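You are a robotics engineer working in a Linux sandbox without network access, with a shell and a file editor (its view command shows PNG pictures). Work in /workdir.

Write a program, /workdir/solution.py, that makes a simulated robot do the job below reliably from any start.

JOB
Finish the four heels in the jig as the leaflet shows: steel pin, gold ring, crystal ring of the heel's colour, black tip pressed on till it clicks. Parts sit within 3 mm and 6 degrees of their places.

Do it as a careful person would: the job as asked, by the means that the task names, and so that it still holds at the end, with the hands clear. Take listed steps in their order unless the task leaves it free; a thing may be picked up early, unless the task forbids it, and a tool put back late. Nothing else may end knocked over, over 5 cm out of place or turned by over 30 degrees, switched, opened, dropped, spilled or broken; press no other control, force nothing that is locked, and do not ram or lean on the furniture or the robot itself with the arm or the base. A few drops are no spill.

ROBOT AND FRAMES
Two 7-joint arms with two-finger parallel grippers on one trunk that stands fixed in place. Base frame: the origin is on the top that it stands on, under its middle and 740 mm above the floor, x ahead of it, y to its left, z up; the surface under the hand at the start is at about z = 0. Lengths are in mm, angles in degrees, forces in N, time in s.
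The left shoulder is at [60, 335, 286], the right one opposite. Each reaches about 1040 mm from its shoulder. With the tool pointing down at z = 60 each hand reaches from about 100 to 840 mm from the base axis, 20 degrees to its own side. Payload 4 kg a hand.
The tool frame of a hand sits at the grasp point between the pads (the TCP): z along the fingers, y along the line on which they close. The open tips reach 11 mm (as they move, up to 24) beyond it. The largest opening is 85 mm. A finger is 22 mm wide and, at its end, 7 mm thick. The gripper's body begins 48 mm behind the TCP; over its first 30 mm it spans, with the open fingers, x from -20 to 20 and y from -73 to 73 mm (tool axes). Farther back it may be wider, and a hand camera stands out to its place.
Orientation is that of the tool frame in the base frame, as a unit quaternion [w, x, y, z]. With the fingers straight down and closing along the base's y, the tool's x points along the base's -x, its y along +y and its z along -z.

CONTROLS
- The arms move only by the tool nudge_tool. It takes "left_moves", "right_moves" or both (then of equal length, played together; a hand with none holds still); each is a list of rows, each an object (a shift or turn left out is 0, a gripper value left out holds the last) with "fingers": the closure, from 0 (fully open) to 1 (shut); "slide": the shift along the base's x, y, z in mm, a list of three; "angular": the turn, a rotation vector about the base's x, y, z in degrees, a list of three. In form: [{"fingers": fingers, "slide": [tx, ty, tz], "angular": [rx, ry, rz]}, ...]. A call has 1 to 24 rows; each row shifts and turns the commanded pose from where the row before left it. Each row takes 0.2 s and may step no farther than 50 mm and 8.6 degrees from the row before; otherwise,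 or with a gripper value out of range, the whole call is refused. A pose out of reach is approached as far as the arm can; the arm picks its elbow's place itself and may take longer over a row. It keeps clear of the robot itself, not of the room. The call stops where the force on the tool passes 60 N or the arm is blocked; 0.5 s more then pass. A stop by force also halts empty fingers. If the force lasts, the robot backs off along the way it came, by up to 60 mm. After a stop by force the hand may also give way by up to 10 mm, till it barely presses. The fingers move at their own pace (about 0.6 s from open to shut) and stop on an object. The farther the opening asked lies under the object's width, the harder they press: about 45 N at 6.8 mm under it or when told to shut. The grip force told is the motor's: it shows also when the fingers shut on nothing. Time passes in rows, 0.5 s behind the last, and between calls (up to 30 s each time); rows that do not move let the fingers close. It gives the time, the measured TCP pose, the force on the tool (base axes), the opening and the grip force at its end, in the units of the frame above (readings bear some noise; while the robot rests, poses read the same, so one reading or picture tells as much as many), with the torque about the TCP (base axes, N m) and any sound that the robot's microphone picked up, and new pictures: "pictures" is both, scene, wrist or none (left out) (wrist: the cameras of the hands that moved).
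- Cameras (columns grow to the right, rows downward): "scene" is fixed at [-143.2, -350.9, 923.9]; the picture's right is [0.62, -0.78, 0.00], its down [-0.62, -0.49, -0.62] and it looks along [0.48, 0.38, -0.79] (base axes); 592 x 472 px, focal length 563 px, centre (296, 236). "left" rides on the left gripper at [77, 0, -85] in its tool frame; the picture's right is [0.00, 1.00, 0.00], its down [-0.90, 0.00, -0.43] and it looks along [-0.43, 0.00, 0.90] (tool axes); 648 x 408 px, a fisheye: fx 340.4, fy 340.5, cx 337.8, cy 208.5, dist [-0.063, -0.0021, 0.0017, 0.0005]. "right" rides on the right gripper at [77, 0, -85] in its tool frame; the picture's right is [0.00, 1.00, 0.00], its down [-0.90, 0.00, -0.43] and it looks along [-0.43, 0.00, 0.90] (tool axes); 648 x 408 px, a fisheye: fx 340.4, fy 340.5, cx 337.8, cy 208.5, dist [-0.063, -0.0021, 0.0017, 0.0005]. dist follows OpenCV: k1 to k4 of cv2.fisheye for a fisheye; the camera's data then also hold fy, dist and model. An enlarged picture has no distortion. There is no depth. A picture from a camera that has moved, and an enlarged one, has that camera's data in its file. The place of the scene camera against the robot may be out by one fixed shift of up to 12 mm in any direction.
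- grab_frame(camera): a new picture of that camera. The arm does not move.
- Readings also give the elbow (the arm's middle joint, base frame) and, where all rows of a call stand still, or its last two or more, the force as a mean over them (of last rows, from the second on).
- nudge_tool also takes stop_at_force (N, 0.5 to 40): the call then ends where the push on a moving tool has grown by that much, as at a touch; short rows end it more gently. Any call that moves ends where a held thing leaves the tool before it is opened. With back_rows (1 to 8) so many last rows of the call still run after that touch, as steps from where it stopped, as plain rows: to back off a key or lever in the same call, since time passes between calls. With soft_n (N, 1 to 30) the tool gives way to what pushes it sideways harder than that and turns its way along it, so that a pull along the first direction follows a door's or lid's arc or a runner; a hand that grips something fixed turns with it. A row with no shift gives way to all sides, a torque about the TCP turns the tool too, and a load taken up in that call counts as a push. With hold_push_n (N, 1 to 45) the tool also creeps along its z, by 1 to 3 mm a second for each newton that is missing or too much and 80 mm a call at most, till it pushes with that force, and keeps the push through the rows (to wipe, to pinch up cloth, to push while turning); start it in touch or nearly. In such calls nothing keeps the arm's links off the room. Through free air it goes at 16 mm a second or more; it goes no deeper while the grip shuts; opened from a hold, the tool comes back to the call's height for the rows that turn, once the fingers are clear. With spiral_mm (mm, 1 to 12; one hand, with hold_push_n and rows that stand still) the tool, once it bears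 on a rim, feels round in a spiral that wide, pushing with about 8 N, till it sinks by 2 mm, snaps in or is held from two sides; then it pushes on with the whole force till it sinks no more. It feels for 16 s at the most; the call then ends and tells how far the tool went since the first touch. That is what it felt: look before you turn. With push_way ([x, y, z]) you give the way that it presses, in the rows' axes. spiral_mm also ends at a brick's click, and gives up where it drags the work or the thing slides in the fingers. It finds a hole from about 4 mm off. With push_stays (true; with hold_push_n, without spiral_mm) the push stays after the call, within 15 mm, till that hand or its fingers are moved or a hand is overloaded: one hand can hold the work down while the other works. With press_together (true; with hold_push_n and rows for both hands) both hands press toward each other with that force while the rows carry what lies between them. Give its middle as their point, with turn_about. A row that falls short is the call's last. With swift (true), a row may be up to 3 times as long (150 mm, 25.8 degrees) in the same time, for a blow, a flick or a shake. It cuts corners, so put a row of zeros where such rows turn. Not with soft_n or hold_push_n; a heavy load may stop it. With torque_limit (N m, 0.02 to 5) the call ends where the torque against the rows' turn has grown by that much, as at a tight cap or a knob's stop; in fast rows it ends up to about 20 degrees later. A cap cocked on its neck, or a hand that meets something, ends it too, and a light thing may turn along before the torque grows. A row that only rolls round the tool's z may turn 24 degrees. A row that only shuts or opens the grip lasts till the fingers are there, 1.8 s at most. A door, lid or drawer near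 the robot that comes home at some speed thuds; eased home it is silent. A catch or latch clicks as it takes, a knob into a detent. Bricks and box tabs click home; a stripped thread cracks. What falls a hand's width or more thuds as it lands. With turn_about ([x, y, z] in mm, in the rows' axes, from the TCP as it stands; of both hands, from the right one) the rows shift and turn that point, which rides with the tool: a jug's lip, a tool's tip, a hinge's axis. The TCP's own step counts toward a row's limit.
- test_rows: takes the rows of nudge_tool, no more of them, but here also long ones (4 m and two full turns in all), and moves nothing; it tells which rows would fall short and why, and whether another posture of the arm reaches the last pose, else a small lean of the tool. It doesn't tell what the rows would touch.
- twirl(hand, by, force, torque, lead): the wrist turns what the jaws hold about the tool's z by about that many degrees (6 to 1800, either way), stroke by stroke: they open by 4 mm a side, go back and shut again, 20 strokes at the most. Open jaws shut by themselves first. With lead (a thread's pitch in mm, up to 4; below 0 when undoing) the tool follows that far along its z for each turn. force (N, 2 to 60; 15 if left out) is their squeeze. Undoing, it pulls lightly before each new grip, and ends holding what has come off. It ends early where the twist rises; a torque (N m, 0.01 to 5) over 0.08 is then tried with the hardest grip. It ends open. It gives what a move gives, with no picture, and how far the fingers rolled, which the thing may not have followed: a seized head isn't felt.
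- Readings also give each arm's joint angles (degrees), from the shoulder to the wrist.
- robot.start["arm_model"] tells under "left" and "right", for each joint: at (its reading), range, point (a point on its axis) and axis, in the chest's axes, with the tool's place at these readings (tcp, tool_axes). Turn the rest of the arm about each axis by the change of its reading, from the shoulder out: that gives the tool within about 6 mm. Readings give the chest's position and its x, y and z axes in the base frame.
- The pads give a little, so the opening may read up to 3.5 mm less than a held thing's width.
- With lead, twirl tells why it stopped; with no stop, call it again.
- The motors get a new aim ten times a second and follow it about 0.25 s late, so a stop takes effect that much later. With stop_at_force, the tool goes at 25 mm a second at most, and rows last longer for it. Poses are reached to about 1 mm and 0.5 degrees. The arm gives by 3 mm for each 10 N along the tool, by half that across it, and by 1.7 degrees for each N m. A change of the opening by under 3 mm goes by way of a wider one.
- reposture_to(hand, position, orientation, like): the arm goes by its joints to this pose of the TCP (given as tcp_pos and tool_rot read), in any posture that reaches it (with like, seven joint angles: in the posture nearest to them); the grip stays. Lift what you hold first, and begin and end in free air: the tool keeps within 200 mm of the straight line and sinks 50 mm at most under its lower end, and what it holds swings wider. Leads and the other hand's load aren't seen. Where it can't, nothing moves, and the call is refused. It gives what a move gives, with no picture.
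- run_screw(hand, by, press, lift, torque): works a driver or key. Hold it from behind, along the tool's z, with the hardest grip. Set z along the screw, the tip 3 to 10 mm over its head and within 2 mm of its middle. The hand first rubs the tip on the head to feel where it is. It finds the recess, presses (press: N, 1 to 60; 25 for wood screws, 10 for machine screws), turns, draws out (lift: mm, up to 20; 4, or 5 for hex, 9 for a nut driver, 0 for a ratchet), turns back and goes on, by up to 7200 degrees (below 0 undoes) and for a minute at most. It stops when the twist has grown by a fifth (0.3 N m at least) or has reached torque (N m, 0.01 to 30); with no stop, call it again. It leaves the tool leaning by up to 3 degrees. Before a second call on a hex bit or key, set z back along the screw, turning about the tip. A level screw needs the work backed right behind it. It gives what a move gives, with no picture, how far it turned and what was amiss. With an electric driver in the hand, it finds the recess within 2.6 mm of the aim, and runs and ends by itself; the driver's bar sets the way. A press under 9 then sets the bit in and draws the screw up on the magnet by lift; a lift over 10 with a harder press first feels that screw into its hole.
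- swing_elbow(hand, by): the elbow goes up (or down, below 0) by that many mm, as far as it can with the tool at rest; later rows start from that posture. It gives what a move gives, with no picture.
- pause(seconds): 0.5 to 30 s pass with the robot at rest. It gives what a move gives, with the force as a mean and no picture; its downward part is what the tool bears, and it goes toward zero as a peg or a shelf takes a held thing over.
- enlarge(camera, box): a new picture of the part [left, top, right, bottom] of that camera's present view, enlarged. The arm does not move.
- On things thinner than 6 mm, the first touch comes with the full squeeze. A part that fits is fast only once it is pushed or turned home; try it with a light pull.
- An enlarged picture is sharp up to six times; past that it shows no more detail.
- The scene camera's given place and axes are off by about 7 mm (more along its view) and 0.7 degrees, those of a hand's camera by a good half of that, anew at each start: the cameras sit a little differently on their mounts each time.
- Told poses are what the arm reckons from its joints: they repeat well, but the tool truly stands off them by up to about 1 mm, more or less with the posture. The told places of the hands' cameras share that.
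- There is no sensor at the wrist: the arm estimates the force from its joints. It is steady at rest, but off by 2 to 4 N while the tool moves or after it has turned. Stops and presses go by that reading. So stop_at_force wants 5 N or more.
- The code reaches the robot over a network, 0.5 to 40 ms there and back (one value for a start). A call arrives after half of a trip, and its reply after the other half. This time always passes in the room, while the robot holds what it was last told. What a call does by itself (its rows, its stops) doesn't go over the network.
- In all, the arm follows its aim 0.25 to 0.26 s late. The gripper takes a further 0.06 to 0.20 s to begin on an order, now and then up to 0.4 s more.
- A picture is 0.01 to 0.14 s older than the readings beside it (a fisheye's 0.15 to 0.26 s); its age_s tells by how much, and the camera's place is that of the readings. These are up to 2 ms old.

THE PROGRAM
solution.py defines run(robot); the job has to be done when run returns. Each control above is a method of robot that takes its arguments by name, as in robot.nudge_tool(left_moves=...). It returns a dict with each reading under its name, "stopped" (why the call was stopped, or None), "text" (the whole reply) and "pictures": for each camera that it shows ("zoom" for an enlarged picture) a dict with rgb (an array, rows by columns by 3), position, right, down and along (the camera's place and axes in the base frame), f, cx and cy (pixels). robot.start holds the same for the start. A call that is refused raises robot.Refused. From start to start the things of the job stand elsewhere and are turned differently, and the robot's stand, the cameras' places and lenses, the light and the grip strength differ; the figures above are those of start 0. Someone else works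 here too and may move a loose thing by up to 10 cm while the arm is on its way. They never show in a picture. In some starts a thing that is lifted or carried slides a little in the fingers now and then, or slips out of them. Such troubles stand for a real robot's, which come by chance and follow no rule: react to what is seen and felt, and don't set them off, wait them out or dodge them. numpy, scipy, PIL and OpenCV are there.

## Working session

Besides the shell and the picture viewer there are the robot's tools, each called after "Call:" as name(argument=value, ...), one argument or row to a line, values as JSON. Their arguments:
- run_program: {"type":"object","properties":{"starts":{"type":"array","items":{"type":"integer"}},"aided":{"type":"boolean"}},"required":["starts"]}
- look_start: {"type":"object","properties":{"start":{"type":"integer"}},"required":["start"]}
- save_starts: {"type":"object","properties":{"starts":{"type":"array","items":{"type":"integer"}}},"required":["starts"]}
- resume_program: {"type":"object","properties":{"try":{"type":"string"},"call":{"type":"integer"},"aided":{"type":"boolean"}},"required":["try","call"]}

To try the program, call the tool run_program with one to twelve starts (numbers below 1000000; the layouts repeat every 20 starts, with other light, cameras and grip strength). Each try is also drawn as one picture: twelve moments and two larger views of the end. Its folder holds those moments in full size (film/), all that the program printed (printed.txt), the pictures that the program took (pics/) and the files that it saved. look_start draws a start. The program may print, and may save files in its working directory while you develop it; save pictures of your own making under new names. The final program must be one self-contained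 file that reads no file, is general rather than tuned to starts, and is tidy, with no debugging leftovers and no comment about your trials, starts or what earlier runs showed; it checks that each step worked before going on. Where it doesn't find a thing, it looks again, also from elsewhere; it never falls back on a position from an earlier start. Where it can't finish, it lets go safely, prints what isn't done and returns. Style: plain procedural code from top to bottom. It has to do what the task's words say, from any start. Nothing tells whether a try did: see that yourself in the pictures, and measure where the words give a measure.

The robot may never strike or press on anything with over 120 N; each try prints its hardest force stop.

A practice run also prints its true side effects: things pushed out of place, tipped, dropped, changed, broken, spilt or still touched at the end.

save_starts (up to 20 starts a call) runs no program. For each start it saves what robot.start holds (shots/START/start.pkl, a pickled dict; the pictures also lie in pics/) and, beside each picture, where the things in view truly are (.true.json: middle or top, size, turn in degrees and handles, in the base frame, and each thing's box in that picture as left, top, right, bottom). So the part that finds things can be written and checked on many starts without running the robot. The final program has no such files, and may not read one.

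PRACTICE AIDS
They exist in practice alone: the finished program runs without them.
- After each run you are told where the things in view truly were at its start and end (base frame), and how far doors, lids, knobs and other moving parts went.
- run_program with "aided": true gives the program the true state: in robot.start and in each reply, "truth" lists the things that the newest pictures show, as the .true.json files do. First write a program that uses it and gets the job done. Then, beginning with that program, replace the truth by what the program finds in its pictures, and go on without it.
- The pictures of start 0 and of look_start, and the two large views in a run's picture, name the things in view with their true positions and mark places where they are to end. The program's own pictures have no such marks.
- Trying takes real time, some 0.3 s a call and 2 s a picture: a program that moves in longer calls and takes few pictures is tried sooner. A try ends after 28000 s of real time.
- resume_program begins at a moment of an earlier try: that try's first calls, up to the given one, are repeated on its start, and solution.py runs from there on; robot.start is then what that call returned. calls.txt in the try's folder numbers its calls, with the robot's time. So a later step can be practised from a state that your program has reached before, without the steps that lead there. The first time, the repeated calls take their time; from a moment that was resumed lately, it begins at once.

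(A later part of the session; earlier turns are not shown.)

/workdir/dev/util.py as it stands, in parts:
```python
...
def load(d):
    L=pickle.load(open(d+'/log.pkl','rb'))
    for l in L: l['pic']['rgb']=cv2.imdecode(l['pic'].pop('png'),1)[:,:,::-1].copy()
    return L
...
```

```bash
cd /workdir/dev; cat p1_fit.py
```

```text
"""Finish four heels in their jig: heel, steel pin, gold ring, crystal ring, black tip.

Every part is found by its colour, measured by fitting its outline to enlarged hand camera
pictures, measured again in the fingers and set into its place with a force stop.
Poses are 4 x 4 matrices in the base frame, lengths are in mm and angles in degrees.
"""
import cv2
import numpy as np
from scipy.ndimage import gaussian_filter1d
from scipy.spatial.transform import Rotation

# ---------------------------------------------------------------- poses

UP = np.array([0.0, 0.0, 1.0])


def frame(position=(0, 0, 0), turn=(0, 0, 0)):
    pose = np.eye(4)
    pose[:3, :3] = Rotation.from_rotvec(np.array(turn, float), degrees=True).as_matrix()
    pose[:3, 3] = position
    return pose


def placed(pose, position):
    """The orientation of pose at another position."""
    result = pose.copy()
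    result[:3, 3] = position
    return result


def shifted(pose, shift):
    return placed(pose, pose[:3, 3] + shift)


def inverse(pose):
    return np.linalg.inv(pose)


def apply(pose, points):
    return np.asarray(points, float) @ pose[:3, :3].T + pose[:3, 3]


def length(vectors):
    return np.linalg.norm(vectors, axis=-1)


def unit(vectors):
    return vectors / (length(vectors)[..., None] + 1e-12)


def angle(a, b):
    return np.degrees(np.arctan2(length(np.cross(a, b)), np.sum(a * b, axis=-1)))


def wrapped(degrees):
    return (degrees + 180) % 360 - 180


def heading(degrees):
    return np.array([np.cos(np.radians(degrees)), np.sin(np.radians(degrees)), 0.0])


def turn_between(start, end):
    return Rotation.from_matrix(end[:3, :3] @ start[:3, :3].T).as_rotvec(degrees=True)


def swing(a, b):
    """The shortest turn that takes the direction a to the direction b."""
    axis = np.cross(a, b)
    if length(axis) < 1e-9:
        axis = np.cross(a, [0.6, 0.8, 0.01])
    return unit(axis) * angle(a, b)


def pointed(pose, axis):
    """The pose, turned the shortest way till its z points along axis."""
    return placed(frame(turn=swing(pose[:3, 2], axis)) @ pose, pose[:3, 3])


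# ---------------------------------------------------------------- shapes
# A shape is an array of short edges: middle, run, the normals of the two faces that meet
# there, and in the last row whether the edge also shows when both faces are in view.

def drawn(corners, normal=UP, closed=True, step=1.5):
    """The edges of a polygon that lies on a face."""
    corners = np.array(corners, float)
    ends = np.roll(corners, -1, axis=0) if closed else corners[1:]
    edges = []
    for a, b in zip(corners, ends):
        count = max(1, round(length(b - a) / step))
        for k in range(count):
            edges.append([a + (b - a) * (k + 0.5) / count, (b - a) / count, normal, normal, (1, 0, 0)])
    return np.array(edges, float)


def circle(radius, z, count=48):
    turns = np.arange(count) * 2 * np.pi / count
    return np.column_stack([radius * np.cos(turns), radius * np.sin(turns), np.full(count, float(z))])


def rectangle(x, y, half_x, half_y, z):
    return [(x + i * half_x, y + j * half_y, z) for i, j in ((-1, -1), (1, -1), (1, 1), (-1, 1))]


def lofted(sections, sharp=()):
    """The edges of a solid through cross-sections along z; those listed in sharp are creases."""
    grid = np.array(sections)
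    after = np.roll(grid, -1, axis=1)
    sides = unit(np.cross(after[1:] - grid[:-1], grid[1:] - after[:-1]))
    cap = np.broadcast_to(UP, (1,) + grid.shape[1:])
    faces = np.concatenate([-cap, sides, cap])
    crease = np.zeros(grid.shape)
    crease[list(sharp)] = 1
    around = np.stack([(grid + after) / 2, after - grid, faces[:-1], faces[1:], crease], axis=2)
    along = np.stack([(grid[1:] + grid[:-1]) / 2, grid[1:] - grid[:-1], sides,
                      np.roll(sides, 1, axis=1), 0 * sides], axis=2)
    return np.concatenate([around.reshape(-1, 5, 3), along.reshape(-1, 5, 3)])


def lathed(profile, sharp=(), count=48):
    return lofted([circle(radius, z, count) for radius, z in profile], sharp)


#SHAPES

# ---------------------------------------------------------------- cameras

def project(view, points):
    local = (np.asarray(points, float) - view["camera"][:3, 3]) @ view["camera"][:3, :3]
    if view["dist"] is None:
        flat = local[..., :2] / np.maximum(local[..., 2:], 1e-3)
    else:
        off = np.arctan2(length(local[..., :2]), local[..., 2])
        bent = off * np.polyval([*view["dist"][::-1], 1], np.minimum(off, 1.5) ** 2)
        flat = unit(local[..., :2]) * bent[..., None]
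    return flat * view["f"] + view["centre"]


def rays(view, pixels):
    flat = (np.asarray(pixels, float) - view["centre"]) / view["f"]
    bent = length(flat)
    off = np.arctan(bent)
    if view["dist"] is not None:
        for _ in range(8):
            off = bent / np.polyval([*view["dist"][::-1], 1], off ** 2)
    local = np.concatenate([unit(flat) * np.sin(off)[..., None], np.cos(off)[..., None]], axis=-1)
    return local @ view["camera"][:3, :3].T


def on_level(view, pixels, z):
    """Where the rays through the pixels meet the height z."""
    way, eye = rays(view, pixels), view["camera"][:3, 3]
    return eye + way * ((z - eye[2]) / np.minimum(way[..., 2], -1e-3))[..., None]


def pixels_per_mm(view, points):
    away = np.asarray(points, float) - view["camera"][:3, 3]
    depth = away @ view["camera"][:3, 2] if view["dist"] is None else length(away)
    return view["f"] / np.maximum(depth, 1)


def crossing(views, pixels, near, pull=1e-4):
    """The point nearest to one ray of each view, drawn lightly toward near."""
    matrix, target = pull * np.eye(3), pull * np.asarray(near, float)
    for view, pixel in zip(views, pixels):
        way = rays(view, pixel)
        across = np.eye(3) - np.outer(way, way)
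        matrix, target = matrix + across, target + across @ view["camera"][:3, 3]
    return np.linalg.solve(matrix, target)


def sample(image, pixels):
    pixels = np.asarray(pixels, np.float32)
    grid = pixels.reshape(len(pixels), -1, 2)
    values = cv2.remap(image, grid, None, cv2.INTER_LINEAR, borderMode=cv2.BORDER_REPLICATE)
    return values.reshape(pixels.shape[:-1] + image.shape[2:])


def finger_reach(opening):
    """How far the finger tips stand beyond the TCP."""
    return np.interp(opening, [0, 18, 35, 50, 70, 85], [24, 24, 23, 21, 16.5, 11])


def in_sight(view, points):
    """Which points are in the picture and not behind a finger."""
    pixels = project(view, points)
    seen = np.all((pixels > 3) & (pixels < np.array(view["rgb"].shape[1::-1]) - 4), axis=-1)
    to_tool = inverse(view["tool"])
    eye, local = apply(to_tool, view["camera"][:3, 3]), apply(to_tool, points)
    half, tip = view["opening"] / 2 + 0.8, finger_reach(view["opening"])
    for low, high in (((-11, half, tip - 38), (10.5, half + 7, tip - 2)),
                      ((-8, half + 6, tip - 45), (8, half + 14, tip - 10)),
                      ((-19, half + 3, tip - 90), (19, half + 32, tip - 38))):
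        for side in ((1, 1, 1), (1, -1, 1)):
            ends = (np.array([low, high]) * side - eye) / (local - eye + 1e-9)[..., None, :]
            enter, leave = ends.min(-2).max(-1), ends.max(-2).min(-1)
            seen &= (enter > leave) | (enter > 1)
    return seen


# ---------------------------------------------------------------- fitting outlines

def outline(shape, pose, view):
    """The edges of a shape that show: points, their pixels, unit normals there and lengths."""
    edges = shape["edges"]
    sight = apply(inverse(pose), view["camera"][:3, 3]) - edges[:, 0]
    first, second = np.sum(sight * edges[:, 2], axis=1) > 0, np.sum(sight * edges[:, 3], axis=1) > 0
    shows = (first != second) | (first & (edges[:, 4, 0] > 0))
    edges, sight = edges[shows], unit(sight[shows])
    if "inside" in shape:
        steps = np.arange(3, 70, 3.0)[:, None, None]
        clear = ~shape["inside"](edges[:, 0] + steps * sight).any(axis=0)
        edges, sight = edges[clear], sight[clear]
    points = apply(pose, edges[:, 0])
    pixels = project(view, points)
    run = unit(project(view, apply(pose, edges[:, 0] + 0.05 * edges[:, 1])) - pixels)
    lengths = length(np.cross(edges[:, 1], sight))
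    keep = in_sight(view, points) & (lengths > 0.1)
    return points[keep], pixels[keep], (run[:, ::-1] * (1, -1))[keep], lengths[keep]


def find_edges(view, pixels, normals, reach):
    """How far along each normal the likeliest edge of the picture lies, and how clear it is."""
    steps = np.arange(-np.ceil(reach) - 3, np.ceil(reach) + 3.1, 0.5)
    line = pixels[:, None] + steps[:, None] * normals[:, None]
    side = (normals[:, ::-1] * (1, -1))[:, None]
    profile = np.mean([sample(view["rgb"], line + k * side) for k in (-2, -1, 0, 1, 2)], axis=0)
    slope = gaussian_filter1d(profile, 2.2, axis=1, order=1, mode="nearest") * 6
    level = gaussian_filter1d(profile, 4, axis=1, mode="nearest") + 25
    size, contrast = length(slope), length(slope / level)
    peak = (size >= np.roll(size, 1, axis=1)) & (size > np.roll(size, -1, axis=1)) & (abs(steps) <= reach)
    merit = peak * contrast ** 2 / (contrast ** 2 + 0.3 ** 2) * np.exp(-0.7 * (steps / reach) ** 2)
    rows, best = np.arange(len(pixels)), merit[:, 1:-1].argmax(axis=1) + 1
    before, here, after = size[rows, best - 1], size[rows, best], size[rows, best + 1]
    fraction = np.clip((after - before) / np.maximum(2 * here - before - after, 1e-6) / 2, -0.5, 0.5)
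    clearness = peak[rows, best] * np.clip((contrast[rows, best] - 0.06) / 0.1, 0, 1)
    return steps[best] + 0.5 * fraction, clearness


def refine(shape, pose, views, slack, reaches=(2, 1, 0.5), axes=None):
    """Fit a pose to the edges in the views; returns it and the share of the outline that was seen.

    slack tells how far the pose may be off: three shifts and three turns in the frame axes.
    """
    axes = pose if axes is None else axes
    start, change, share = inverse(axes) @ pose, np.zeros(6), 0.0
    for reach in reaches:
        rows, gaps, trust, lengths, fine = [], [], [], [], []
        pivot = apply(axes, change[:3])
        for view in views:
            points, pixels, normals, spans = outline(shape, pose, view)
            if len(points) < 4:
                continue
            scale = np.median(pixels_per_mm(view, points))
            offsets, clearness = find_edges(view, pixels, normals, max(2.5, reach * scale))
            ways = [*axes[:3, :3].T] + [np.cross(np.radians(a), points - pivot) for a in axes[:3, :3].T]
            rows.append(np.column_stack([np.sum((project(view, points + 0.01 * way) - pixels) * normals, axis=1)
                                         for way in ways]) * 100 / scale)
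            gaps.append(offsets / scale)
            trust.append(clearness)
            lengths.append(spans)
            fine.append(np.full(len(points), max(shape["fine"], 1.2 / scale)))
        if not rows:
            return pose, 0.0
        rows, gaps, trust, lengths, fine = map(np.concatenate, (rows, gaps, trust, lengths, fine))
        stiffness, step = 1 / np.array(slack, float) ** 2, np.zeros(6)
        for width in (1, 0.7, 0.5, 0.35, 0.25, 0.25):
            miss = (gaps - rows @ step) / np.maximum(reach * width, fine / 2)
            weights = 12 * trust * lengths / (1 + miss ** 2) ** 1.5
            step = np.linalg.solve(rows.T @ (rows * weights[:, None]) + np.diag(stiffness),
                                   rows.T @ (weights * gaps) - stiffness * change)
        change += step
        pose = axes @ frame(change[:3], change[3:]) @ start
        share = np.average(trust * (abs(gaps - rows @ step) < fine), weights=lengths)
    return pose, share


def edge_maps(view, point, gate=None, density=2.5):
    """Coarse maps of how clear the edges are, one for each of eight directions."""
    shrink = min(1.0, density / pixels_per_mm(view, point))
    small = cv2.resize(view["rgb"], None, fx=shrink, fy=shrink, interpolation=cv2.INTER_AREA)
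    small = np.log(cv2.GaussianBlur(small, (0, 0), 0.7) + 25)
    across, down = cv2.Sobel(small, -1, 1, 0) / 3, cv2.Sobel(small, -1, 0, 1) / 3
    whole = length(across) ** 2 + length(down) ** 2 + 1e-9
    clear = whole / (whole + 0.15 ** 2)
    if gate is not None:
        near = cv2.resize(gate.astype(np.float32), small.shape[1::-1], interpolation=cv2.INTER_AREA)
        clear *= 0.25 + 0.75 * cv2.dilate(near, np.ones((7, 7)))
    maps = []
    for way in np.arange(8) * np.pi / 8:
        agrees = length(across * np.cos(way) + down * np.sin(way)) ** 2 / whole
        maps.append(cv2.GaussianBlur((clear * agrees ** 3).astype(np.float32), (0, 0), 0.9))
    return np.array(maps), shrink


def slide_outline(shape, pose, view, maps, shrink, reach):
    """Slide an outline over the edge maps: the best score and its shift in pixels."""
    _, pixels, normals, spans = outline(shape, pose, view)
    if len(pixels) < 4:
        return 0.0, np.zeros(2)
    far = int(reach * pixels_per_mm(view, pose[:3, 3]) * shrink) + 1
    ways = np.round(np.arctan2(normals[:, 1], normals[:, 0]) * 8 / np.pi).astype(int) % 8
    total = np.zeros((2 * far + 1, 2 * far + 1), np.float32)
    for (u, v), way, span in zip(np.round((pixels + 0.5) * shrink - 0.5).astype(int), ways, spans):
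        patch = maps[way, max(v - far, 0):v + far + 1, max(u - far, 0):u + far + 1]
        top, left = max(far - v, 0), max(far - u, 0)
        total[top:top + patch.shape[0], left:left + patch.shape[1]] += span * patch
    _, best, _, where = cv2.minMaxLoc(total)
    return best / (spans.sum() + 5), (np.array(where) - far) / shrink


def search(shape, guesses, views, reach, gates=None, density=2.5):
    """Shift each guessed pose to where its outline matches best; (score, pose), best first."""
    gates = gates or [None] * len(views)
    maps = [edge_maps(view, guesses[0][:3, 3], gate, density) for view, gate in zip(views, gates)]
    found = []
    for guess in guesses:
        slides = [slide_outline(shape, guess, view, *coarse, reach) for view, coarse in zip(views, maps)]
        pixels = [project(view, guess[:3, 3]) + shift for view, (_, shift) in zip(views, slides)]
        found.append((np.mean([score for score, _ in slides]),
                      placed(guess, crossing(views, pixels, guess[:3, 3]))))
    return sorted(found, key=lambda item: -item[0])
```

```bash
cd /workdir/dev; cat p1_shapes.py; cat p2_see.py
```

```text
def flare(z):
    """How far a heel's cross-section at height z has gone from its round stem to its D."""
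    return np.clip(1 - (z - 7.5) / 37, 0, 1) ** 2


def heel_shape(lowest):
    """A heel from the height lowest up; its origin is under the bore, its flat side toward +y."""
    arc = [(20.1 * np.cos(a), 20.1 * np.sin(a) - 2) for a in np.linspace(np.pi, 2 * np.pi, 25)]
    side = [(20.1, y) for y in np.linspace(-2, 15.7, 7)[1:]]
    flat = [(x, 18.2) for x in np.linspace(18, -18, 13)]
    foot = np.array(arc + side + flat + [(-x, y) for x, y in side[::-1]])
    stem = 8.8 * unit(foot)
    heights = [z for z in [0, *np.linspace(2.5, 65, 26)] if z >= lowest]
    sections = [np.column_stack([stem + (foot - stem) * (flare(z) if z else 0.94), np.full(len(foot), z)])
                for z in heights]

    def inside(points):
        z = points[..., 2]
        return (z > 0) & (z < 64.7) & (length(points[..., :2]) < 8.3 + 9 * flare(z))

    edges = lofted(sections, [-1])[len(foot) if lowest else 0:]
    return {"edges": np.concatenate([edges, drawn(circle(3.35, 65, 24))]), "inside": inside, "fine": 0.4}


def ring_shape(radius):
    body = lathed([(radius, z) for z in np.linspace(0, 8, 5)], (0, 4))
    bores = [drawn(circle(3.42, 8, 24)), drawn(circle(3.42, 0, 24), -UP)]
    return {"edges": np.concatenate([body, *bores]), "fine": 0.22}


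def tip_shape():
    wall = [(8.8, z) for z in np.linspace(0, 10.7, 7)]
    rounding = [(7.5 + 1.3 * np.cos(a), 10.7 + 1.3 * np.sin(a)) for a in np.radians([30, 60, 90])]
    return {"edges": lathed(wall + rounding), "fine": 0.3}


def pin_shape(lowest):
    """A pin from the height lowest up."""
    end = [(2.1, 0), (2.7, 0.55), (3, 1.5)]
    profile = end + [(3, z) for z in np.linspace(3.5, 43.5, 21)] + [(r, 47 - z) for r, z in end[::-1]]
    edges = lathed([(r, z) for r, z in profile if z >= lowest], (0, -1), 24)
    return {"edges": edges[24 if lowest else 0:], "fine": 0.22}


def jig_shape():
    """The labels and the pockets' rims; the origin is on top of the plate, in its middle."""
    edges = []
    for x in POCKETS:
        edges.append(drawn(rectangle(x, LABEL_Y, 20.05, 5.55, 0.3), step=2.5))
        for radius in (21.2, 25.5):
            arc = [(x + radius * np.cos(a), 4 + radius * np.sin(a), 7.6) for a in np.linspace(np.pi, 2 * np.pi, 9)]
            edges.append(drawn(arc + [(x + radius, 4 + radius, 7.6), (x - radius, 4 + radius, 7.6)], step=4))
    return {"edges": np.concatenate(edges), "fine": 0.6}


def pad_shape(sides):
    """The straight edges of the wide open finger pads, in the tool frame."""
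    lines = np.array([[(-11, 42.65, -25), (-11, 42.65, 5)], [(11, 44.07, -25), (11, 44.07, 5)],
                      [(11, 49.2, -25), (11, 49.2, -4)], [(-5, 42.65, 10.85), (5, 42.65, 10.85)],
                      [(11, 44, -26.65), (11, 49, -26.65)], [(-11, 43, -26.6), (-11, 45.5, -26.6)],
                      [(10.3, 43.5, 8.5), (10.3, 49, 8.5)]])
    edges = [drawn(line * (1, side, 1), (1, 0, -1), False, 1) for side in sides for line in lines]
    return {"edges": np.concatenate(edges), "fine": 0.15}


POCKETS = (-108, -36, 36, 108)
LABEL_Y = -35
MAT_TOP = 9
JIG = jig_shape()
HEEL_STEM = heel_shape(36)
PIN_IN_BLOCK = pin_shape(20)
PIN_IN_HEEL = pin_shape(27)
PIN_HEAD = pin_shape(41)

# A part's origin is at the foot of its axis. grip: the height at which it is held; depth: how far
# the finger tips go past that; rest: its height over the heel's foot; travel: how far it slides on.
HEEL = {"shape": heel_shape(0), "height": 65, "radius": 24, "width": 17.6,
        "grip": 54, "depth": 12, "rest": 0, "travel": 8}
PIN = {"shape": pin_shape(0), "height": 47, "radius": 3, "width": 6,
       "grip": 39, "depth": 8, "rest": 40.5, "travel": 24.5}
GOLD = {"shape": ring_shape(9.2), "height": 8, "radius": 9.2, "width": 18.4,
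        "grip": 4, "depth": 3, "rest": 65, "travel": 22.5}
CRYSTAL = {"shape": ring_shape(8.8), "height": 8, "radius": 9.8, "width": 19.6,
           "grip": 4, "depth": 3, "rest": 73, "travel": 14.5}
TIP = {"shape": tip_shape(), "height": 12, "radius": 8.8, "width": 17.6,
       "grip": 7, "depth": 5, "rest": 81, "travel": 6.5}
PARTS = {"pink heel": HEEL, "purple heel": HEEL, "steel pin": PIN, "gold ring": GOLD,
         "pink crystal ring": CRYSTAL, "purple crystal ring": CRYSTAL, "black tip": TIP}
STEPS = ("{} heel", "steel pin", "gold ring", "{} crystal ring", "black tip")


def colour_of(name):
    return name.split()[0]


def middle_of(name, pose):
    return apply(pose, UP * PARTS[name]["height"] / 2)


def upended(name, pose):
    return pose @ frame(UP * PARTS[name]["height"], (0, 180, 0))


# ---------------------------------------------------------------- what lies on the table

WORLD = {}


def grey_of(views):
    """The colour that the grey mat has in one camera's pictures."""
    pixels = np.concatenate([view["rgb"][:260:2, 60:-60:2] for view in views])
    hsv = cv2.cvtColor(pixels / 255, cv2.COLOR_RGB2HSV)
    grey = np.median(pixels[(hsv[..., 1] <= max(0.2, np.percentile(hsv[..., 1], 15))) & (hsv[..., 2] > 0.15)], axis=0)
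    return grey / grey.mean()


def colours(view):
    """Masks of the colours that matter, and the brightness."""
    if "colours" not in view:
        balanced = cv2.GaussianBlur(view["rgb"], (0, 0), 0.8) / (255 * view["grey"]).astype(np.float32)
        hue, strength, bright = cv2.split(cv2.cvtColor(balanced, cv2.COLOR_RGB2HSV))
        usual = np.percentile(bright[::4, ::4], 60)
        tinted = strength * bright > 0.05
        view["colours"] = {
            "pink": ((hue > 318) | (hue < 3)) & (strength > 0.17) & tinted,
            "purple": (hue > 250) & (hue < 300) & (strength > 0.25) & tinted,
            "gold": (hue > 32) & (hue < 65) & (strength > np.interp(hue, [38, 48], [0.48, 0.25])) & tinted,
            "wood": (hue > 26) & (hue < 42) & (strength > 0.38) & tinted,
            "cloth": (hue > 160) & (hue < 200) & (strength > 0.35) & tinted,
            "grey": (strength < 0.17) & (bright > 0.5 * usual),
            "black": (bright < 0.6 * usual) & ~(tinted & (strength > 0.3)),
            "steel": np.ones(hue.shape, bool),
            "bright": bright}
    return view["colours"]


def top_maps(views, z, names, cell=3.0):
    """Colour masks laid out on the height z, each cell from the nearest view; also the cells' places."""
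    x, y = np.meshgrid(np.arange(-60, 810, cell), np.arange(-690, 1200, cell))
    points = np.dstack([x, y, np.full(x.shape, z)])
    nearest = np.full(x.shape, 520.0)
    maps = {name: np.zeros(x.shape, np.float32) for name in names}
    for view in views:
        away = length(points[..., :2] - view["camera"][:2, 3])
        seen = cv2.resize(in_sight(view, points[2::5, 2::5]).astype(np.float32), x.shape[::-1]) > 0.99
        better = seen & (away < nearest)
        nearest[better] = away[better]
        pixels = project(view, points)
        for name in names:
            maps[name][better] = sample(colours(view)[name].astype(np.float32), pixels)[better]
    return maps, points


def disc(size):
    size = 2 * int(size / 2) + 1
    return cv2.getStructuringElement(cv2.MORPH_ELLIPSE, (size, size))


def patches(mask, points, closing, opening):
    """Rectangles around the patches of a top map, largest first: (pose with x along it, half sizes)."""
    mask = cv2.morphologyEx((mask > 0.5).astype(np.uint8), cv2.MORPH_CLOSE, disc(closing))
    mask = cv2.morphologyEx(mask, cv2.MORPH_OPEN, disc(opening))
    contours, _ = cv2.findContours(mask, cv2.RETR_EXTERNAL, cv2.CHAIN_APPROX_NONE)
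    found = []
    for contour in sorted(contours, key=cv2.contourArea, reverse=True):
        border = points[contour[:, 0, 1], contour[:, 0, 0], :2].astype(np.float32)
        (x, y), size, turn = cv2.minAreaRect(border)
        turn = (turn + (90 if size[1] > size[0] else 0)) % 180 - 180
        found.append((frame((x, y, 0), UP * turn), np.array([max(size), min(size)]) / 2 + 1.5))
    return found


def spot_furniture(views):
    """Note the mat, the leaflet behind it and the cloth beside it."""
    maps, points = top_maps(views, MAT_TOP, ("grey", "cloth"))
    mats = [(pose, half) for pose, half in patches(maps["grey"], points, 1, 7)
            if half[0] > 300 and 120 < half[1] < 260 and 200 < pose[0, 3] < 600]
    if not mats:
        return
    mat, half = WORLD["mat"] = mats[0]
    behind = apply(inverse(mat), points)
    paper = maps["grey"] * (abs(behind[..., 1] - half[1] - 32) < 14) * (abs(behind[..., 0]) < half[0] + 60)
    sheets = [sheet for sheet in patches(paper, points, 5, 5) if sheet[1][0] > 100]
    along, span = (apply(inverse(mat), sheets[0][0][:3, 3])[0], sheets[0][1][0]) if sheets else (0, half[0])
    WORLD["leaflet"] = mat @ frame((along, half[1] + 16, 0), (-18, 0, 0)) @ frame((0, 0, 150)), span + 8
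    WORLD["cloths"] = [cloth for cloth in patches(maps["cloth"], points, 9, 9) if cloth[1][1] > 25]


def spot_jig(views):
    """The jig's rough pose, from its row of labels on a black plate, or None."""
    maps, points = top_maps(views, MAT_TOP + 12, ("pink", "purple", "black"))
    label = maps["pink"] + maps["purple"]
    x, y = np.meshgrid(np.arange(-54, 55) * 3.0, np.arange(-54, 55) * 3.0)
    best, pose = 0.0, None
    for turn in range(0, 360, 3):
        u, v, _ = np.moveaxis(apply(frame(turn=-UP * turn), np.dstack([x, y, 0 * x])), -1, 0)
        beside = np.min([abs(u - pocket) for pocket in POCKETS], axis=0)
        labels = (beside < 20) & (abs(v - LABEL_Y) < 5.5)
        plate = (abs(u) < 150) & (abs(v) < 45) & ~labels & ~((beside < 26) & (abs(v - 4) < 26))
        shares = [cv2.matchTemplate(image, (mask / mask.sum()).astype(np.float32), cv2.TM_CCORR)
                  for image, mask in ((label, labels), (maps["black"], plate))]
        _, score, _, (column, row) = cv2.minMaxLoc(shares[0] * shares[1])
        if score > best:
            best, pose = score, frame(points[row + 54, column + 54], UP * turn)
    return pose if best > 0.25 else None


def spot_block(views):
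    """The pose of the wooden block that holds the pins, or None."""
    maps, points = top_maps(views, MAT_TOP + 16, ("wood",))
    blocks = [pose for pose, half in patches(maps["wood"], points, 5, 9) if 68 < half[0] < 98 and half[1] < 38]
    return shifted(blocks[0], UP * MAT_TOP) if blocks else None


def paint(mask, view, points):
    """Mark the convex region of the picture that the points span."""
    if (apply(inverse(view["camera"]), points)[:, 2] > 10).all():
        cv2.fillConvexPoly(mask, cv2.convexHull(np.round(project(view, points)).astype(np.int32)), 1)


def explained(view):
    """A mask of what is no loose part: the leaflet, the labels and the heels in the jig."""
    mask = np.zeros(view["rgb"].shape[:2], np.uint8)
    leaflet, span = WORLD["leaflet"]
    for x in np.linspace(-span, span, 9)[:-1]:
        paint(mask, view, apply(leaflet, [(x + i * span / 4, 0, z) for i in (0, 1) for z in (-142, -50, 50, 170)]))
    for place, x in enumerate(POCKETS):
        paint(mask, view, apply(WORLD["jig"], rectangle(x, LABEL_Y, 23, 8.5, 0)))
        if WORLD["done"][place]:
            for low, high in (((27, 0), (27, 9)), ((27, 9), (13, 36)), ((13, 36), (13, stack_height(place) + 2))):
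                paint(mask, view, apply(seat_of(place), np.vstack([circle(*low, 12), circle(*high, 12)])))
    return mask > 0


def blobs(view, mask, z):
    """The patches of a mask, laid out on the height z: middle, length, breadth and area."""
    contours, _ = cv2.findContours(mask.astype(np.uint8), cv2.RETR_EXTERNAL, cv2.CHAIN_APPROX_NONE)
    found = []
    for contour in contours:
        if len(contour) > 10:
            border = on_level(view, contour[:, 0], z)[:, :2].astype(np.float32)
            (x, y), size, _ = cv2.minAreaRect(border)
            found.append((np.array([x, y, z]), max(size), min(size), cv2.contourArea(border)))
    return found


def well_seen(view, point):
    """Whether the point and its surroundings show, and not at too flat an angle."""
    steep = angle(view["camera"][:3, 3] - point, UP) < 48
    return steep and in_sight(view, point + circle(14, 0, 6)).all()


def spot_in_view(view):
    """What may be loose parts in one picture: (name, middle, how likely)."""
    masks, free = colours(view), ~explained(view)
    scale = view["f"] / view["camera"][2, 3]
    found = []
    for colour in ("pink", "purple"):
        mask = cv2.morphologyEx((masks[colour] & free).astype(np.uint8), cv2.MORPH_OPEN, disc(3))
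        for at, long, broad, area in blobs(view, mask, 30):
            if 600 < area < 4500 and long < 125:
                found.append((colour + " heel", at, 1.0))
        for at, long, broad, area in blobs(view, mask, 14):
            if 60 < area < 520 and long < 34:
                found.append((colour + " crystal ring", at, 1.0 if area > 130 else 0.4))
    for at, long, broad, area in blobs(view, masks["gold"] & free, 13):
        if 40 < area < 560 and 12 < long < 34:
            on_block = "block" in WORLD and (abs(apply(inverse(WORLD["block"]), at)[:2]) < (88, 30)).all()
            found.append(("gold ring", at, 0.1 if on_block else 1.0 if area > 110 else 0.4))
    around = cv2.morphologyEx(masks["bright"], cv2.MORPH_CLOSE, disc(30 * scale))
    for darker, weight in ((0.68, 1.0), (0.85, 0.15)):
        mask = masks["black"] & free & (masks["bright"] < darker * around)
        mask = cv2.morphologyEx(mask.astype(np.uint8), cv2.MORPH_OPEN, disc(7 * scale))
        for at, long, broad, area in blobs(view, mask, 14):
            if 130 < area < 620 and long < 36 and broad > 9:
                on_jig = (abs(apply(inverse(WORLD["jig"]), at)[:2]) < (150, 45)).all()
                found.append(("black tip", at, weight * (0.1 if on_jig else 1)))
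    plain = cv2.medianBlur(view["rgb"].astype(np.uint8), len(disc(24 * scale))).astype(np.float32)
    odd = length(np.log((cv2.GaussianBlur(view["rgb"], (0, 0), 0.7) + 15) / (plain + 15))) > 0.17
    odd = cv2.morphologyEx((odd & free).astype(np.uint8), cv2.MORPH_CLOSE, disc(4 * scale))
    for at, long, broad, area in blobs(view, cv2.morphologyEx(odd, cv2.MORPH_OPEN, disc(4 * scale)), 12):
        if 30 < long < 60 and broad < 16:
            found.append(("steel pin", at, 1.0 if 40 < long < 54 else 0.3))
    mat, half = WORLD["mat"]
    return [(name, at, weight) for name, at, weight in found if well_seen(view, at) and at[0] > 0
            and (abs(apply(inverse(mat), at)[:2]) < half + (115, 195)).all()]


def spot_parts(views):
    """Bring the list of loose parts up to date for all that these views show."""
    groups = []
    for number, view in enumerate(views):
        for name, at, weight in spot_in_view(view):
            sighting = (number, at, weight, unit(view["camera"][:3, 3] - at)[2] ** 8)
            same = [group for other, group in groups
                    if other == name and length(group[0][1] - at) < PARTS[name]["radius"] + 9]
            if same:
                same[0].append(sighting)
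            else:
                groups.append((name, [sighting]))
    fresh = []
    for name, group in groups:
        at = np.average([s[1] for s in group], axis=0, weights=[s[2] * s[3] for s in group])
        votes = [max([s[2] for s in group if s[0] == number], default=0) for number in range(len(views))]
        chances = sum(vote > 0 or well_seen(view, at) for vote, view in zip(votes, views))
        fresh.append({"name": name, "at": at, "likely": sum(votes) / (chances + 0.2)})
    kept = [old for old in WORLD["loose"] if not any(well_seen(view, old["at"]) for view in views)
            and not any(new["name"] == old["name"] and length(new["at"] - old["at"]) < 25 for new in fresh)]
    WORLD["loose"] = kept + fresh


def seat_of(place):
    """The pose of the heel in a pocket."""
    return WORLD["jig"] @ WORLD["seats"][place]


def part_for(place, step):
    return STEPS[step].format(WORLD["labels"][place])


def stack_height(place):
    parts = [PARTS[part_for(place, step)] for step in range(WORLD["done"][place])]
    return max([part["rest"] + part["height"] for part in parts], default=0)
```

```bash
cd /workdir/dev; cat util.py; cat base0.py; cat a5.py; cat a9.py; cat ../solution.py | tail -80
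```

```text
import numpy as np, cv2, pickle
from scipy.spatial.transform import Rotation as Rot
np.set_printoptions(precision=2,suppress=True,linewidth=200)
def load(d):
    L=pickle.load(open(d+'/log.pkl','rb'))
    for l in L: l['pic']['rgb']=cv2.imdecode(l['pic'].pop('png'),1)[:,:,::-1].copy()
    return L
def mont(ims,cols,size,out='/workdir/pics/m1.png',labels=None):
    w,h=size if isinstance(size,tuple) else (size,size)
    ims=[cv2.resize(np.ascontiguousarray(i),(w,h),interpolation=cv2.INTER_AREA) for i in ims]
    if labels:
        for i,l in zip(ims,labels): cv2.putText(i,str(l),(3,14),0,.45,(255,255,0),1,cv2.LINE_AA)
    while len(ims)%cols: ims.append(ims[0]*0)
    cv2.imwrite(out,np.vstack([np.hstack(ims[i:i+cols]) for i in range(0,len(ims),cols)])[:,:,::-1])
def qR(q): return Rot.from_quat(list(q[1:])+[q[0]]).as_matrix()
def camR(p): return np.array([p['right'],p['down'],p['along']]).T
NOM=np.eye(4);NOM[:3,:3]=Rot.from_matrix([[0,-0.9028,-0.43],[1,0,0],[0,-0.43,0.9028]]).as_matrix();NOM[:3,3]=[77,0,-85]
def mkview(l,mount=NOM):
    p=l['pic'];h=l['hand'];tool=np.eye(4);tool[:3,:3]=Rot.from_matrix(camR(p)).as_matrix()@NOM[:3,:3].T;tool[:3,3]=l['r'][h+'_tcp_pos']
    return dict(rgb=p['rgb'].astype(np.float32),camera=tool@mount,tool=tool,f=p['f'],centre=np.array([p['cx'],p['cy']]),dist=p.get('dist'),opening=l['r'][h+'_grip_width'],hand=h)
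def bamount(st):
    x=np.load(f'/workdir/dev/cal{st}.npy');M=NOM.copy();M[:3,:3]=Rot.from_rotvec(x[3:6],degrees=True).as_matrix()@NOM[:3,:3];M[:3,3]+=x[:3];return M
def overlay(S,shape,pose,v,crop=True,gain=1.3,col=(0,255,0)):
    im=np.clip(v['rgb']*gain,0,255).astype(np.uint8).copy()
    _,px,n,_=S.outline(shape,pose,v)
    for p in px: cv2.circle(im,(int(p[0]*16),int(p[1]*16)),16,col,-1,cv2.LINE_AA,4)
    if crop and len(px):
        c=(px.max(0)+px.min(0))/2;r=np.ptp(px,axis=0).max()*.62+10
        im=cv2.getRectSubPix(im,(int(2*r),int(2*r)),tuple(map(float,c)))
    return im
import numpy as np, cv2, pickle, time
from scipy.spatial.transform import Rotation as Rot
S={}
def pose(h):
    r=S['r']; q=r[h+'_tool_rot']
    return np.array(r[h+'_tcp_pos'],float), Rot.from_quat([q[1],q[2],q[3],q[0]]).as_matrix()
def down(yaw=0,pitch=0):
    return Rot.from_euler('z',yaw,degrees=True).as_matrix()@np.diag([-1.,1,-1])@Rot.from_euler('y',pitch,degrees=True).as_matrix()
def move(h,p,R=None,fingers=None,step=45,astep=8,**kw):
    p0,R0=pose(h)
    if R is None: R=R0
    d=np.array(p,float)-p0; rv=Rot.from_matrix(R@R0.T).as_rotvec(degrees=True)
    n=max(1,int(np.ceil(max(np.linalg.norm(d)/step,np.linalg.norm(rv)/astep))))
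    rows=[{'slide':(d/n).tolist(),'angular':(rv/n).tolist()} for i in range(n)]
    if fingers is not None:
        for r in rows: r['fingers']=fingers
    while rows:
        S['r']=S['robot'].nudge_tool(**{h+'_moves':rows[:24]},**kw); rows=rows[24:]
        if S['r']['stopped']: print('STOP',S['r']['stopped']); break
    return S['r']
def look(h,target,dist,yaw=0,pitch=25.4):
    R=down(yaw,pitch)
    al=R@np.array([-0.429,0,0.903])
    cam=np.array(target)-al*dist
    move(h,cam-R@np.array([77,0,-85.]),R)
def save(name,p):
    cv2.imwrite(name+'.png',p['rgb'][:,:,::-1])
LOG=[]
MR=np.array([[0,-0.9028,-0.43],[1,0,0],[0,-0.43,0.9028]])
def fish(h,P):
    p,R=pose(h); c=(np.atleast_2d(P)-p-R@np.array([77,0,-85.]))@(R@MR)
    r=np.hypot(c[:,0],c[:,1])+1e-9; t=np.arctan2(r,c[:,2]); td=t*(1-0.063*t**2-0.0021*t**4+0.0017*t**6+0.0005*t**8)
    return c[:,:2]*(td/r)[:,None]*340.4+[337.8,208.5], np.linalg.norm(c,axis=1)
def rec(name,h,p):
    d={k:v for k,v in S['r'].items() if k not in('pictures','text','arm_model')}
    p=dict(p); p['png']=cv2.imencode('.png',p.pop('rgb')[:,:,::-1])[1]
    LOG.append(dict(name=name,hand=h,r=d,pic=p))
def zoom(name,h,P,rad):
    uv,d=fish(h,P); u,v=uv[0]; w=max(54,340*rad/d[0])
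    box=[int(max(0,u-w)),int(max(0,v-w)),int(min(648,u+w)),int(min(408,v+w))]
    r=S['robot'].enlarge(camera=h,box=box); rec(name,h,r['pictures']['zoom']); LOG[-1]['box']=box; LOG[-1]['truth']=r.get('truth')
def raw(name,h):
    r=S['robot'].grab_frame(camera=h); rec(name,h,r['pictures'][h]); LOG[-1]['truth']=r.get('truth')
def dump(): pickle.dump(LOG,open('log.pkl','wb'))
def still(h,n=1,**kw):
    S['r']=S['robot'].nudge_tool(**{h+'_moves':[dict(kw)]*n})
from a4 import *
import glob,time
g=np.array([42.65,44.07,49.2,10.85,-26.65,-26.6,8.5])
SH=shape(g)
def cal(vs):
    tool=vs[0]['tool'];mids=[np.array([0,s*45,-9.]) for s in(1,-1)];pix=[]
    for v,s,m in zip(vs,(1,-1),mids):
        sh=shape(g,(s,));sh['edges'][:,0]-=m
        sc,pose=search(sh,[tool@frame(m+k*unit(m-NOM[:3,3])) for k in(-9,-6,-3,0,3,6,9)],[v],13,density=4)[0]
        pix.append(pose[:3,3]-apply(tool,m))
    pose,share=refine(SH,shifted(tool,np.mean(pix,0)),vs,[5,5,5,1,1,1],(1,.7,.5,.3,.3))
    return inverse(pose)@vs[0]['camera'],share
def d(M): return np.r_[M[:3,3]-NOM[:3,3],turn_between(NOM,M)]
if __name__=='__main__':
 for st in [0,10,11,1,2,4,5,9,14,15,18,19]:
    L=[l for l in load(f'../runs/007_start{st}') if l['name'] in('fl','fr')]
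    R=[cal([dict(mkview(l),opening=300) for l in L[i:i+2]]) for i in range(0,12,2)]
    D=np.array([d(M) for M,s in R])
    print(st,np.array([s for M,s in R]),'R',D[0],'L',np.median(D[2:],0),'spread',np.maximum(np.ptp(D[2:],axis=0),abs(D[1]-D[0])))
    if st in(0,10,11): print('   BA',d(bamount(st)))
    pickle.dump(dict(right=R[0][0],left=max(R[2:],key=lambda r:r[1])[0]),open(f'mount{st}.pkl','wb'))
from util import *
import sol as S, time,sys
from sol import *
ST=[0,1,2,4,5,9,10,11,14,15,18,19]
def survey_(st):
    MT=pickle.load(open(f'mount{st}.pkl','rb'));L=[l for l in load(f'../runs/007_start{st}') if l['name']=='survey']
    V=[mkview(l,MT[l['hand']]) for l in L]
    for h in('left','right'):
        g=grey_of([v for v in V if v['hand']==h])
        for v in V:
            if v['hand']==h: v['grey']=g
    return V,L[0]['truth']
yaw=lambda p:round(np.degrees(np.arctan2(p[1,0],p[0,0])),1)
if __name__=='__main__':
  for st in ST:
    V,T=survey_(st);t0=time.time()
    WORLD.clear();WORLD.update(loose=[],done=[0]*4)
    spot_furniture(V);WORLD['jig']=J=spot_jig(V);WORLD['block']=B=spot_block(V);spot_parts(V)
    pins=np.mean([t['centre'] for t in T if 'steel' in t['name']],0)
    print(st,'%.1fs'%(time.time()-t0),'mat',WORLD['mat'][0][:2,3],yaw(WORLD['mat'][0]),WORLD['mat'][1],'leaf',WORLD['leaflet'][0][1,3].round(),WORLD['leaflet'][1].round(),len(WORLD['cloths']),'jig',J[:2,3]-T[0]['centre'][:2],wrapped(yaw(J)-T[0]['yaw']),'block',B[:2,3]-pins[:2],yaw(B))
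    out=[]
    for n in PARTS:
        c=sorted([l for l in WORLD['loose'] if l['name']==n],key=lambda l:-l['likely'])
        e=max([min([length(l['at'][:2]-t['centre'][:2]) for l in c],default=999) for t in T if t['name']==n],default=0)
        out.append(n[:3]+n[-4:]+' '+','.join('%d'%(l['likely']*10) for l in c[:7])+' e%d'%e)
    print('    ',' | '.join(out))
import numpy as np, cv2, pickle, time
from scipy.spatial.transform import Rotation as Rot
S={}
def pose(h):
    r=S['r']; q=r[h+'_tool_rot']
    return np.array(r[h+'_tcp_pos'],float), Rot.from_quat([q[1],q[2],q[3],q[0]]).as_matrix()
def down(yaw=0,pitch=0):
    return Rot.from_euler('z',yaw,degrees=True).as_matrix()@np.diag([-1.,1,-1])@Rot.from_euler('y',pitch,degrees=True).as_matrix()
def move(h,p,R=None,fingers=None,step=45,astep=8,**kw):
    p0,R0=pose(h)
    if R is None: R=R0
    d=np.array(p,float)-p0; rv=Rot.from_matrix(R@R0.T).as_rotvec(degrees=True)
    n=max(1,int(np.ceil(max(np.linalg.norm(d)/step,np.linalg.norm(rv)/astep))))
    rows=[{'slide':(d/n).tolist(),'angular':(rv/n).tolist()} for i in range(n)]
    if fingers is not None:
        for r in rows: r['fingers']=fingers
    while rows:
        S['r']=S['robot'].nudge_tool(**{h+'_moves':rows[:24]},**kw); rows=rows[24:]
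        if S['r']['stopped']: print('STOP',S['r']['stopped']); break
    return S['r']
def look(h,target,dist,yaw=0,pitch=25.4):
    R=down(yaw,pitch)
    al=R@np.array([-0.429,0,0.903])
    cam=np.array(target)-al*dist
    move(h,cam-R@np.array([77,0,-85.]),R)
def save(name,p):
    cv2.imwrite(name+'.png',p['rgb'][:,:,::-1])
LOG=[]
MR=np.array([[0,-0.9028,-0.43],[1,0,0],[0,-0.43,0.9028]])
def fish(h,P):
    p,R=pose(h); c=(np.atleast_2d(P)-p-R@np.array([77,0,-85.]))@(R@MR)
    r=np.hypot(c[:,0],c[:,1])+1e-9; t=np.arctan2(r,c[:,2]); td=t*(1-0.063*t**2-0.0021*t**4+0.0017*t**6+0.0005*t**8)
    return c[:,:2]*(td/r)[:,None]*340.4+[337.8,208.5], np.linalg.norm(c,axis=1)
def rec(name,h,p):
    d={k:v for k,v in S['r'].items() if k not in('pictures','text','arm_model')}
    p=dict(p); p['png']=cv2.imencode('.png',p.pop('rgb')[:,:,::-1])[1]
    LOG.append(dict(name=name,hand=h,r=d,pic=p))
def zoom(name,h,P,rad):
    uv,d=fish(h,P); u,v=uv[0]; w=max(54,340*rad/d[0])
    box=[int(max(0,u-w)),int(max(0,v-w)),int(min(648,u+w)),int(min(408,v+w))]
    r=S['robot'].enlarge(camera=h,box=box); rec(name,h,r['pictures']['zoom']); LOG[-1]['box']=box; LOG[-1]['truth']=r.get('truth')
def raw(name,h):
    r=S['robot'].grab_frame(camera=h); rec(name,h,r['pictures'][h]); LOG[-1]['truth']=r.get('truth')
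def dump(): pickle.dump(LOG,open('log.pkl','wb'))
def still(h,n=1,**kw):
    S['r']=S['robot'].nudge_tool(**{h+'_moves':[dict(kw)]*n})
def run(robot):
    S['robot']=robot; S['r']=robot.start
    for h,lanes in [('right',[-300]),('left',[700,450,200]),('right',[-50])]:
        for n,y in enumerate(lanes):
            if y==-50: move('left',[330,500,330],down())
            for x,z,pitch in [(430,330,0),(330,300,30)][::(-1)**n]:
                move(h,[x,y,z],down(0,pitch)); still(h,2); raw('survey',h)
                if y in(-300,200,450):
                    p,R=pose(h); zoom('fl',h,p+R@[0,43,-8],24); zoom('fr',h,p+R@[0,-43,-8],24)
    dump()
```

View /workdir/start0/pics/000_scene.png

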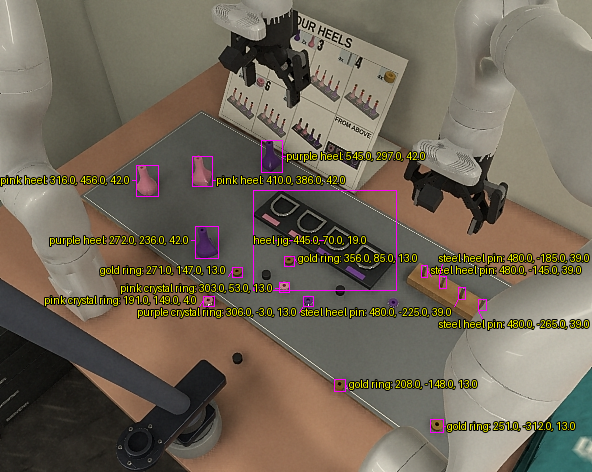

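```bash
cd /workdir; ls runs runs/006_start0 runs/006_start0/film shots shots/0; python3 -c "
import pickle
s=pickle.load(open('shots/0/start.pkl','rb'))
print(s.keys())
print(s['arm_model'])
print({k:v for k,v in s['pictures']['left'].items() if k!='rgb'})
"
```

```text
runs:
003_start0
004_start0
005_start0
005_start10
005_start11
006_start0
007_start0
007_start1
007_start10
007_start11
007_start14
007_start15
007_start18
007_start19
007_start2
007_start4
007_start5
007_start9

runs/006_start0:
calls.txt
film
film.png
log.pkl
pics
printed.txt
solution.py

runs/006_start0/film:
00_0s.png
01_18s.png
02_36s.png
03_57s.png
04_75s.png
05_91s.png
06_109s.png
07_129s.png
08_153s.png
09_185s.png
10_217s.png
11_255s.png

shots:
0
1
10
11
12
13
14
15
16
17
18
19
2
3
4
5
6
7
8
9

shots/0:
pics
start.pkl
dict_keys(['stopped', 'text', 'time', 'left_tcp_pos', 'left_tool_rot', 'left_wrist_force', 'left_ft_torque', 'left_grip_width', 'left_grasp_force', 'left_joint angles', 'left_elbow', 'right_tcp_pos', 'right_tool_rot', 'right_wrist_force', 'right_ft_torque', 'right_grip_width', 'right_grasp_force', 'right_joint angles', 'right_elbow', 'chest position', 'chest axes', 'pictures', 'arm_model'])
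{'left': {'at': [3.76, 13.58, -24.98, 85.4, 5.71, 82.29, 151.11], 'range': [[-175.0, 175.0], [-126.0, 126.0], [-175.0, 175.0], [2.0, 145.0], [-175.0, 175.0], [-117.0, 117.0], [-175.0, 175.0]], 'point': [[60.0, 330.0, -128.3], [60.4, 335.4, 0.0], [110.1, 338.5, 204.5], [156.3, 329.7, 409.7], [334.2, 224.3, 382.3], [426.0, 173.4, 368.1], [425.9, 173.2, 200.7]], 'axis': [[0.0, 0.0, -1.0], [0.0655, 0.9979, 0.0], [0.2342, -0.0154, 0.9721], [0.469, 0.8776, -0.0991], [0.8676, -0.4788, -0.1342], [0.4831, 0.8756, -0.0005], [-0.0003, -0.0004, -1.0]], 'slides': [False, False, False, False, False, False, False], 'tcp': [425.8, 173.1, 58.6], 'tool_axes': [[-1.0, -0.0001, 0.0003], [-0.0001, 1.0, -0.0004], [-0.0003, -0.0004, -1.0]]}, 'right': {'at': [-9.12, 19.92, -44.75, 94.05, 14.79, 71.9, 141.68], 'range': [[-175.0, 175.0], [-126.0, 126.0], [-175.0, 175.0], [2.0, 145.0], [-175.0, 175.0], [-117.0, 117.0], [-175.0, 175.0]], 'point': [[60.0, -330.0, -128.3], [59.1, -335.3, 0.0], [128.9, -353.0, 197.8], [196.2, -359.2, 397.2], [348.1, -230.7, 334.5], [426.9, -167.9, 301.9], [427.5, -167.9, 134.5]], 'axis': [[0.0, 0.0, 1.0], [0.1584, 0.9874, 0.0], [-0.3363, 0.054, -0.9402], [-0.541, 0.8061, 0.2398], [-0.7452, -0.5916, 0.3077], [-0.6226, 0.7825, -0.0032], [-0.0045, 0.0006, 1.0]], 'slides': [False, False, False, False, False, False, False], 'tcp': [428.2, -168.0, -7.5], 'tool_axes': [[-1.0, -0.0032, -0.0045], [-0.0032, 1.0, -0.0006], [0.0045, -0.0006, -1.0]]}}
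{'position': array([349.5, 173.7, 429.5]), 'right': array([-1.9e-03,  1.0e+00, -3.0e-04]), 'down': array([0.9032, 0.0019, 0.4291]), 'along': array([ 4.291e-01,  4.000e-04, -9.032e-01]), 'f': 340.4, 'cx': 337.8, 'cy': 208.5, 'fy': 340.5, 'dist': array([-0.063 , -0.0021,  0.0017,  0.0005]), 'model': 'fisheye', 'age_s': 0.193}
```

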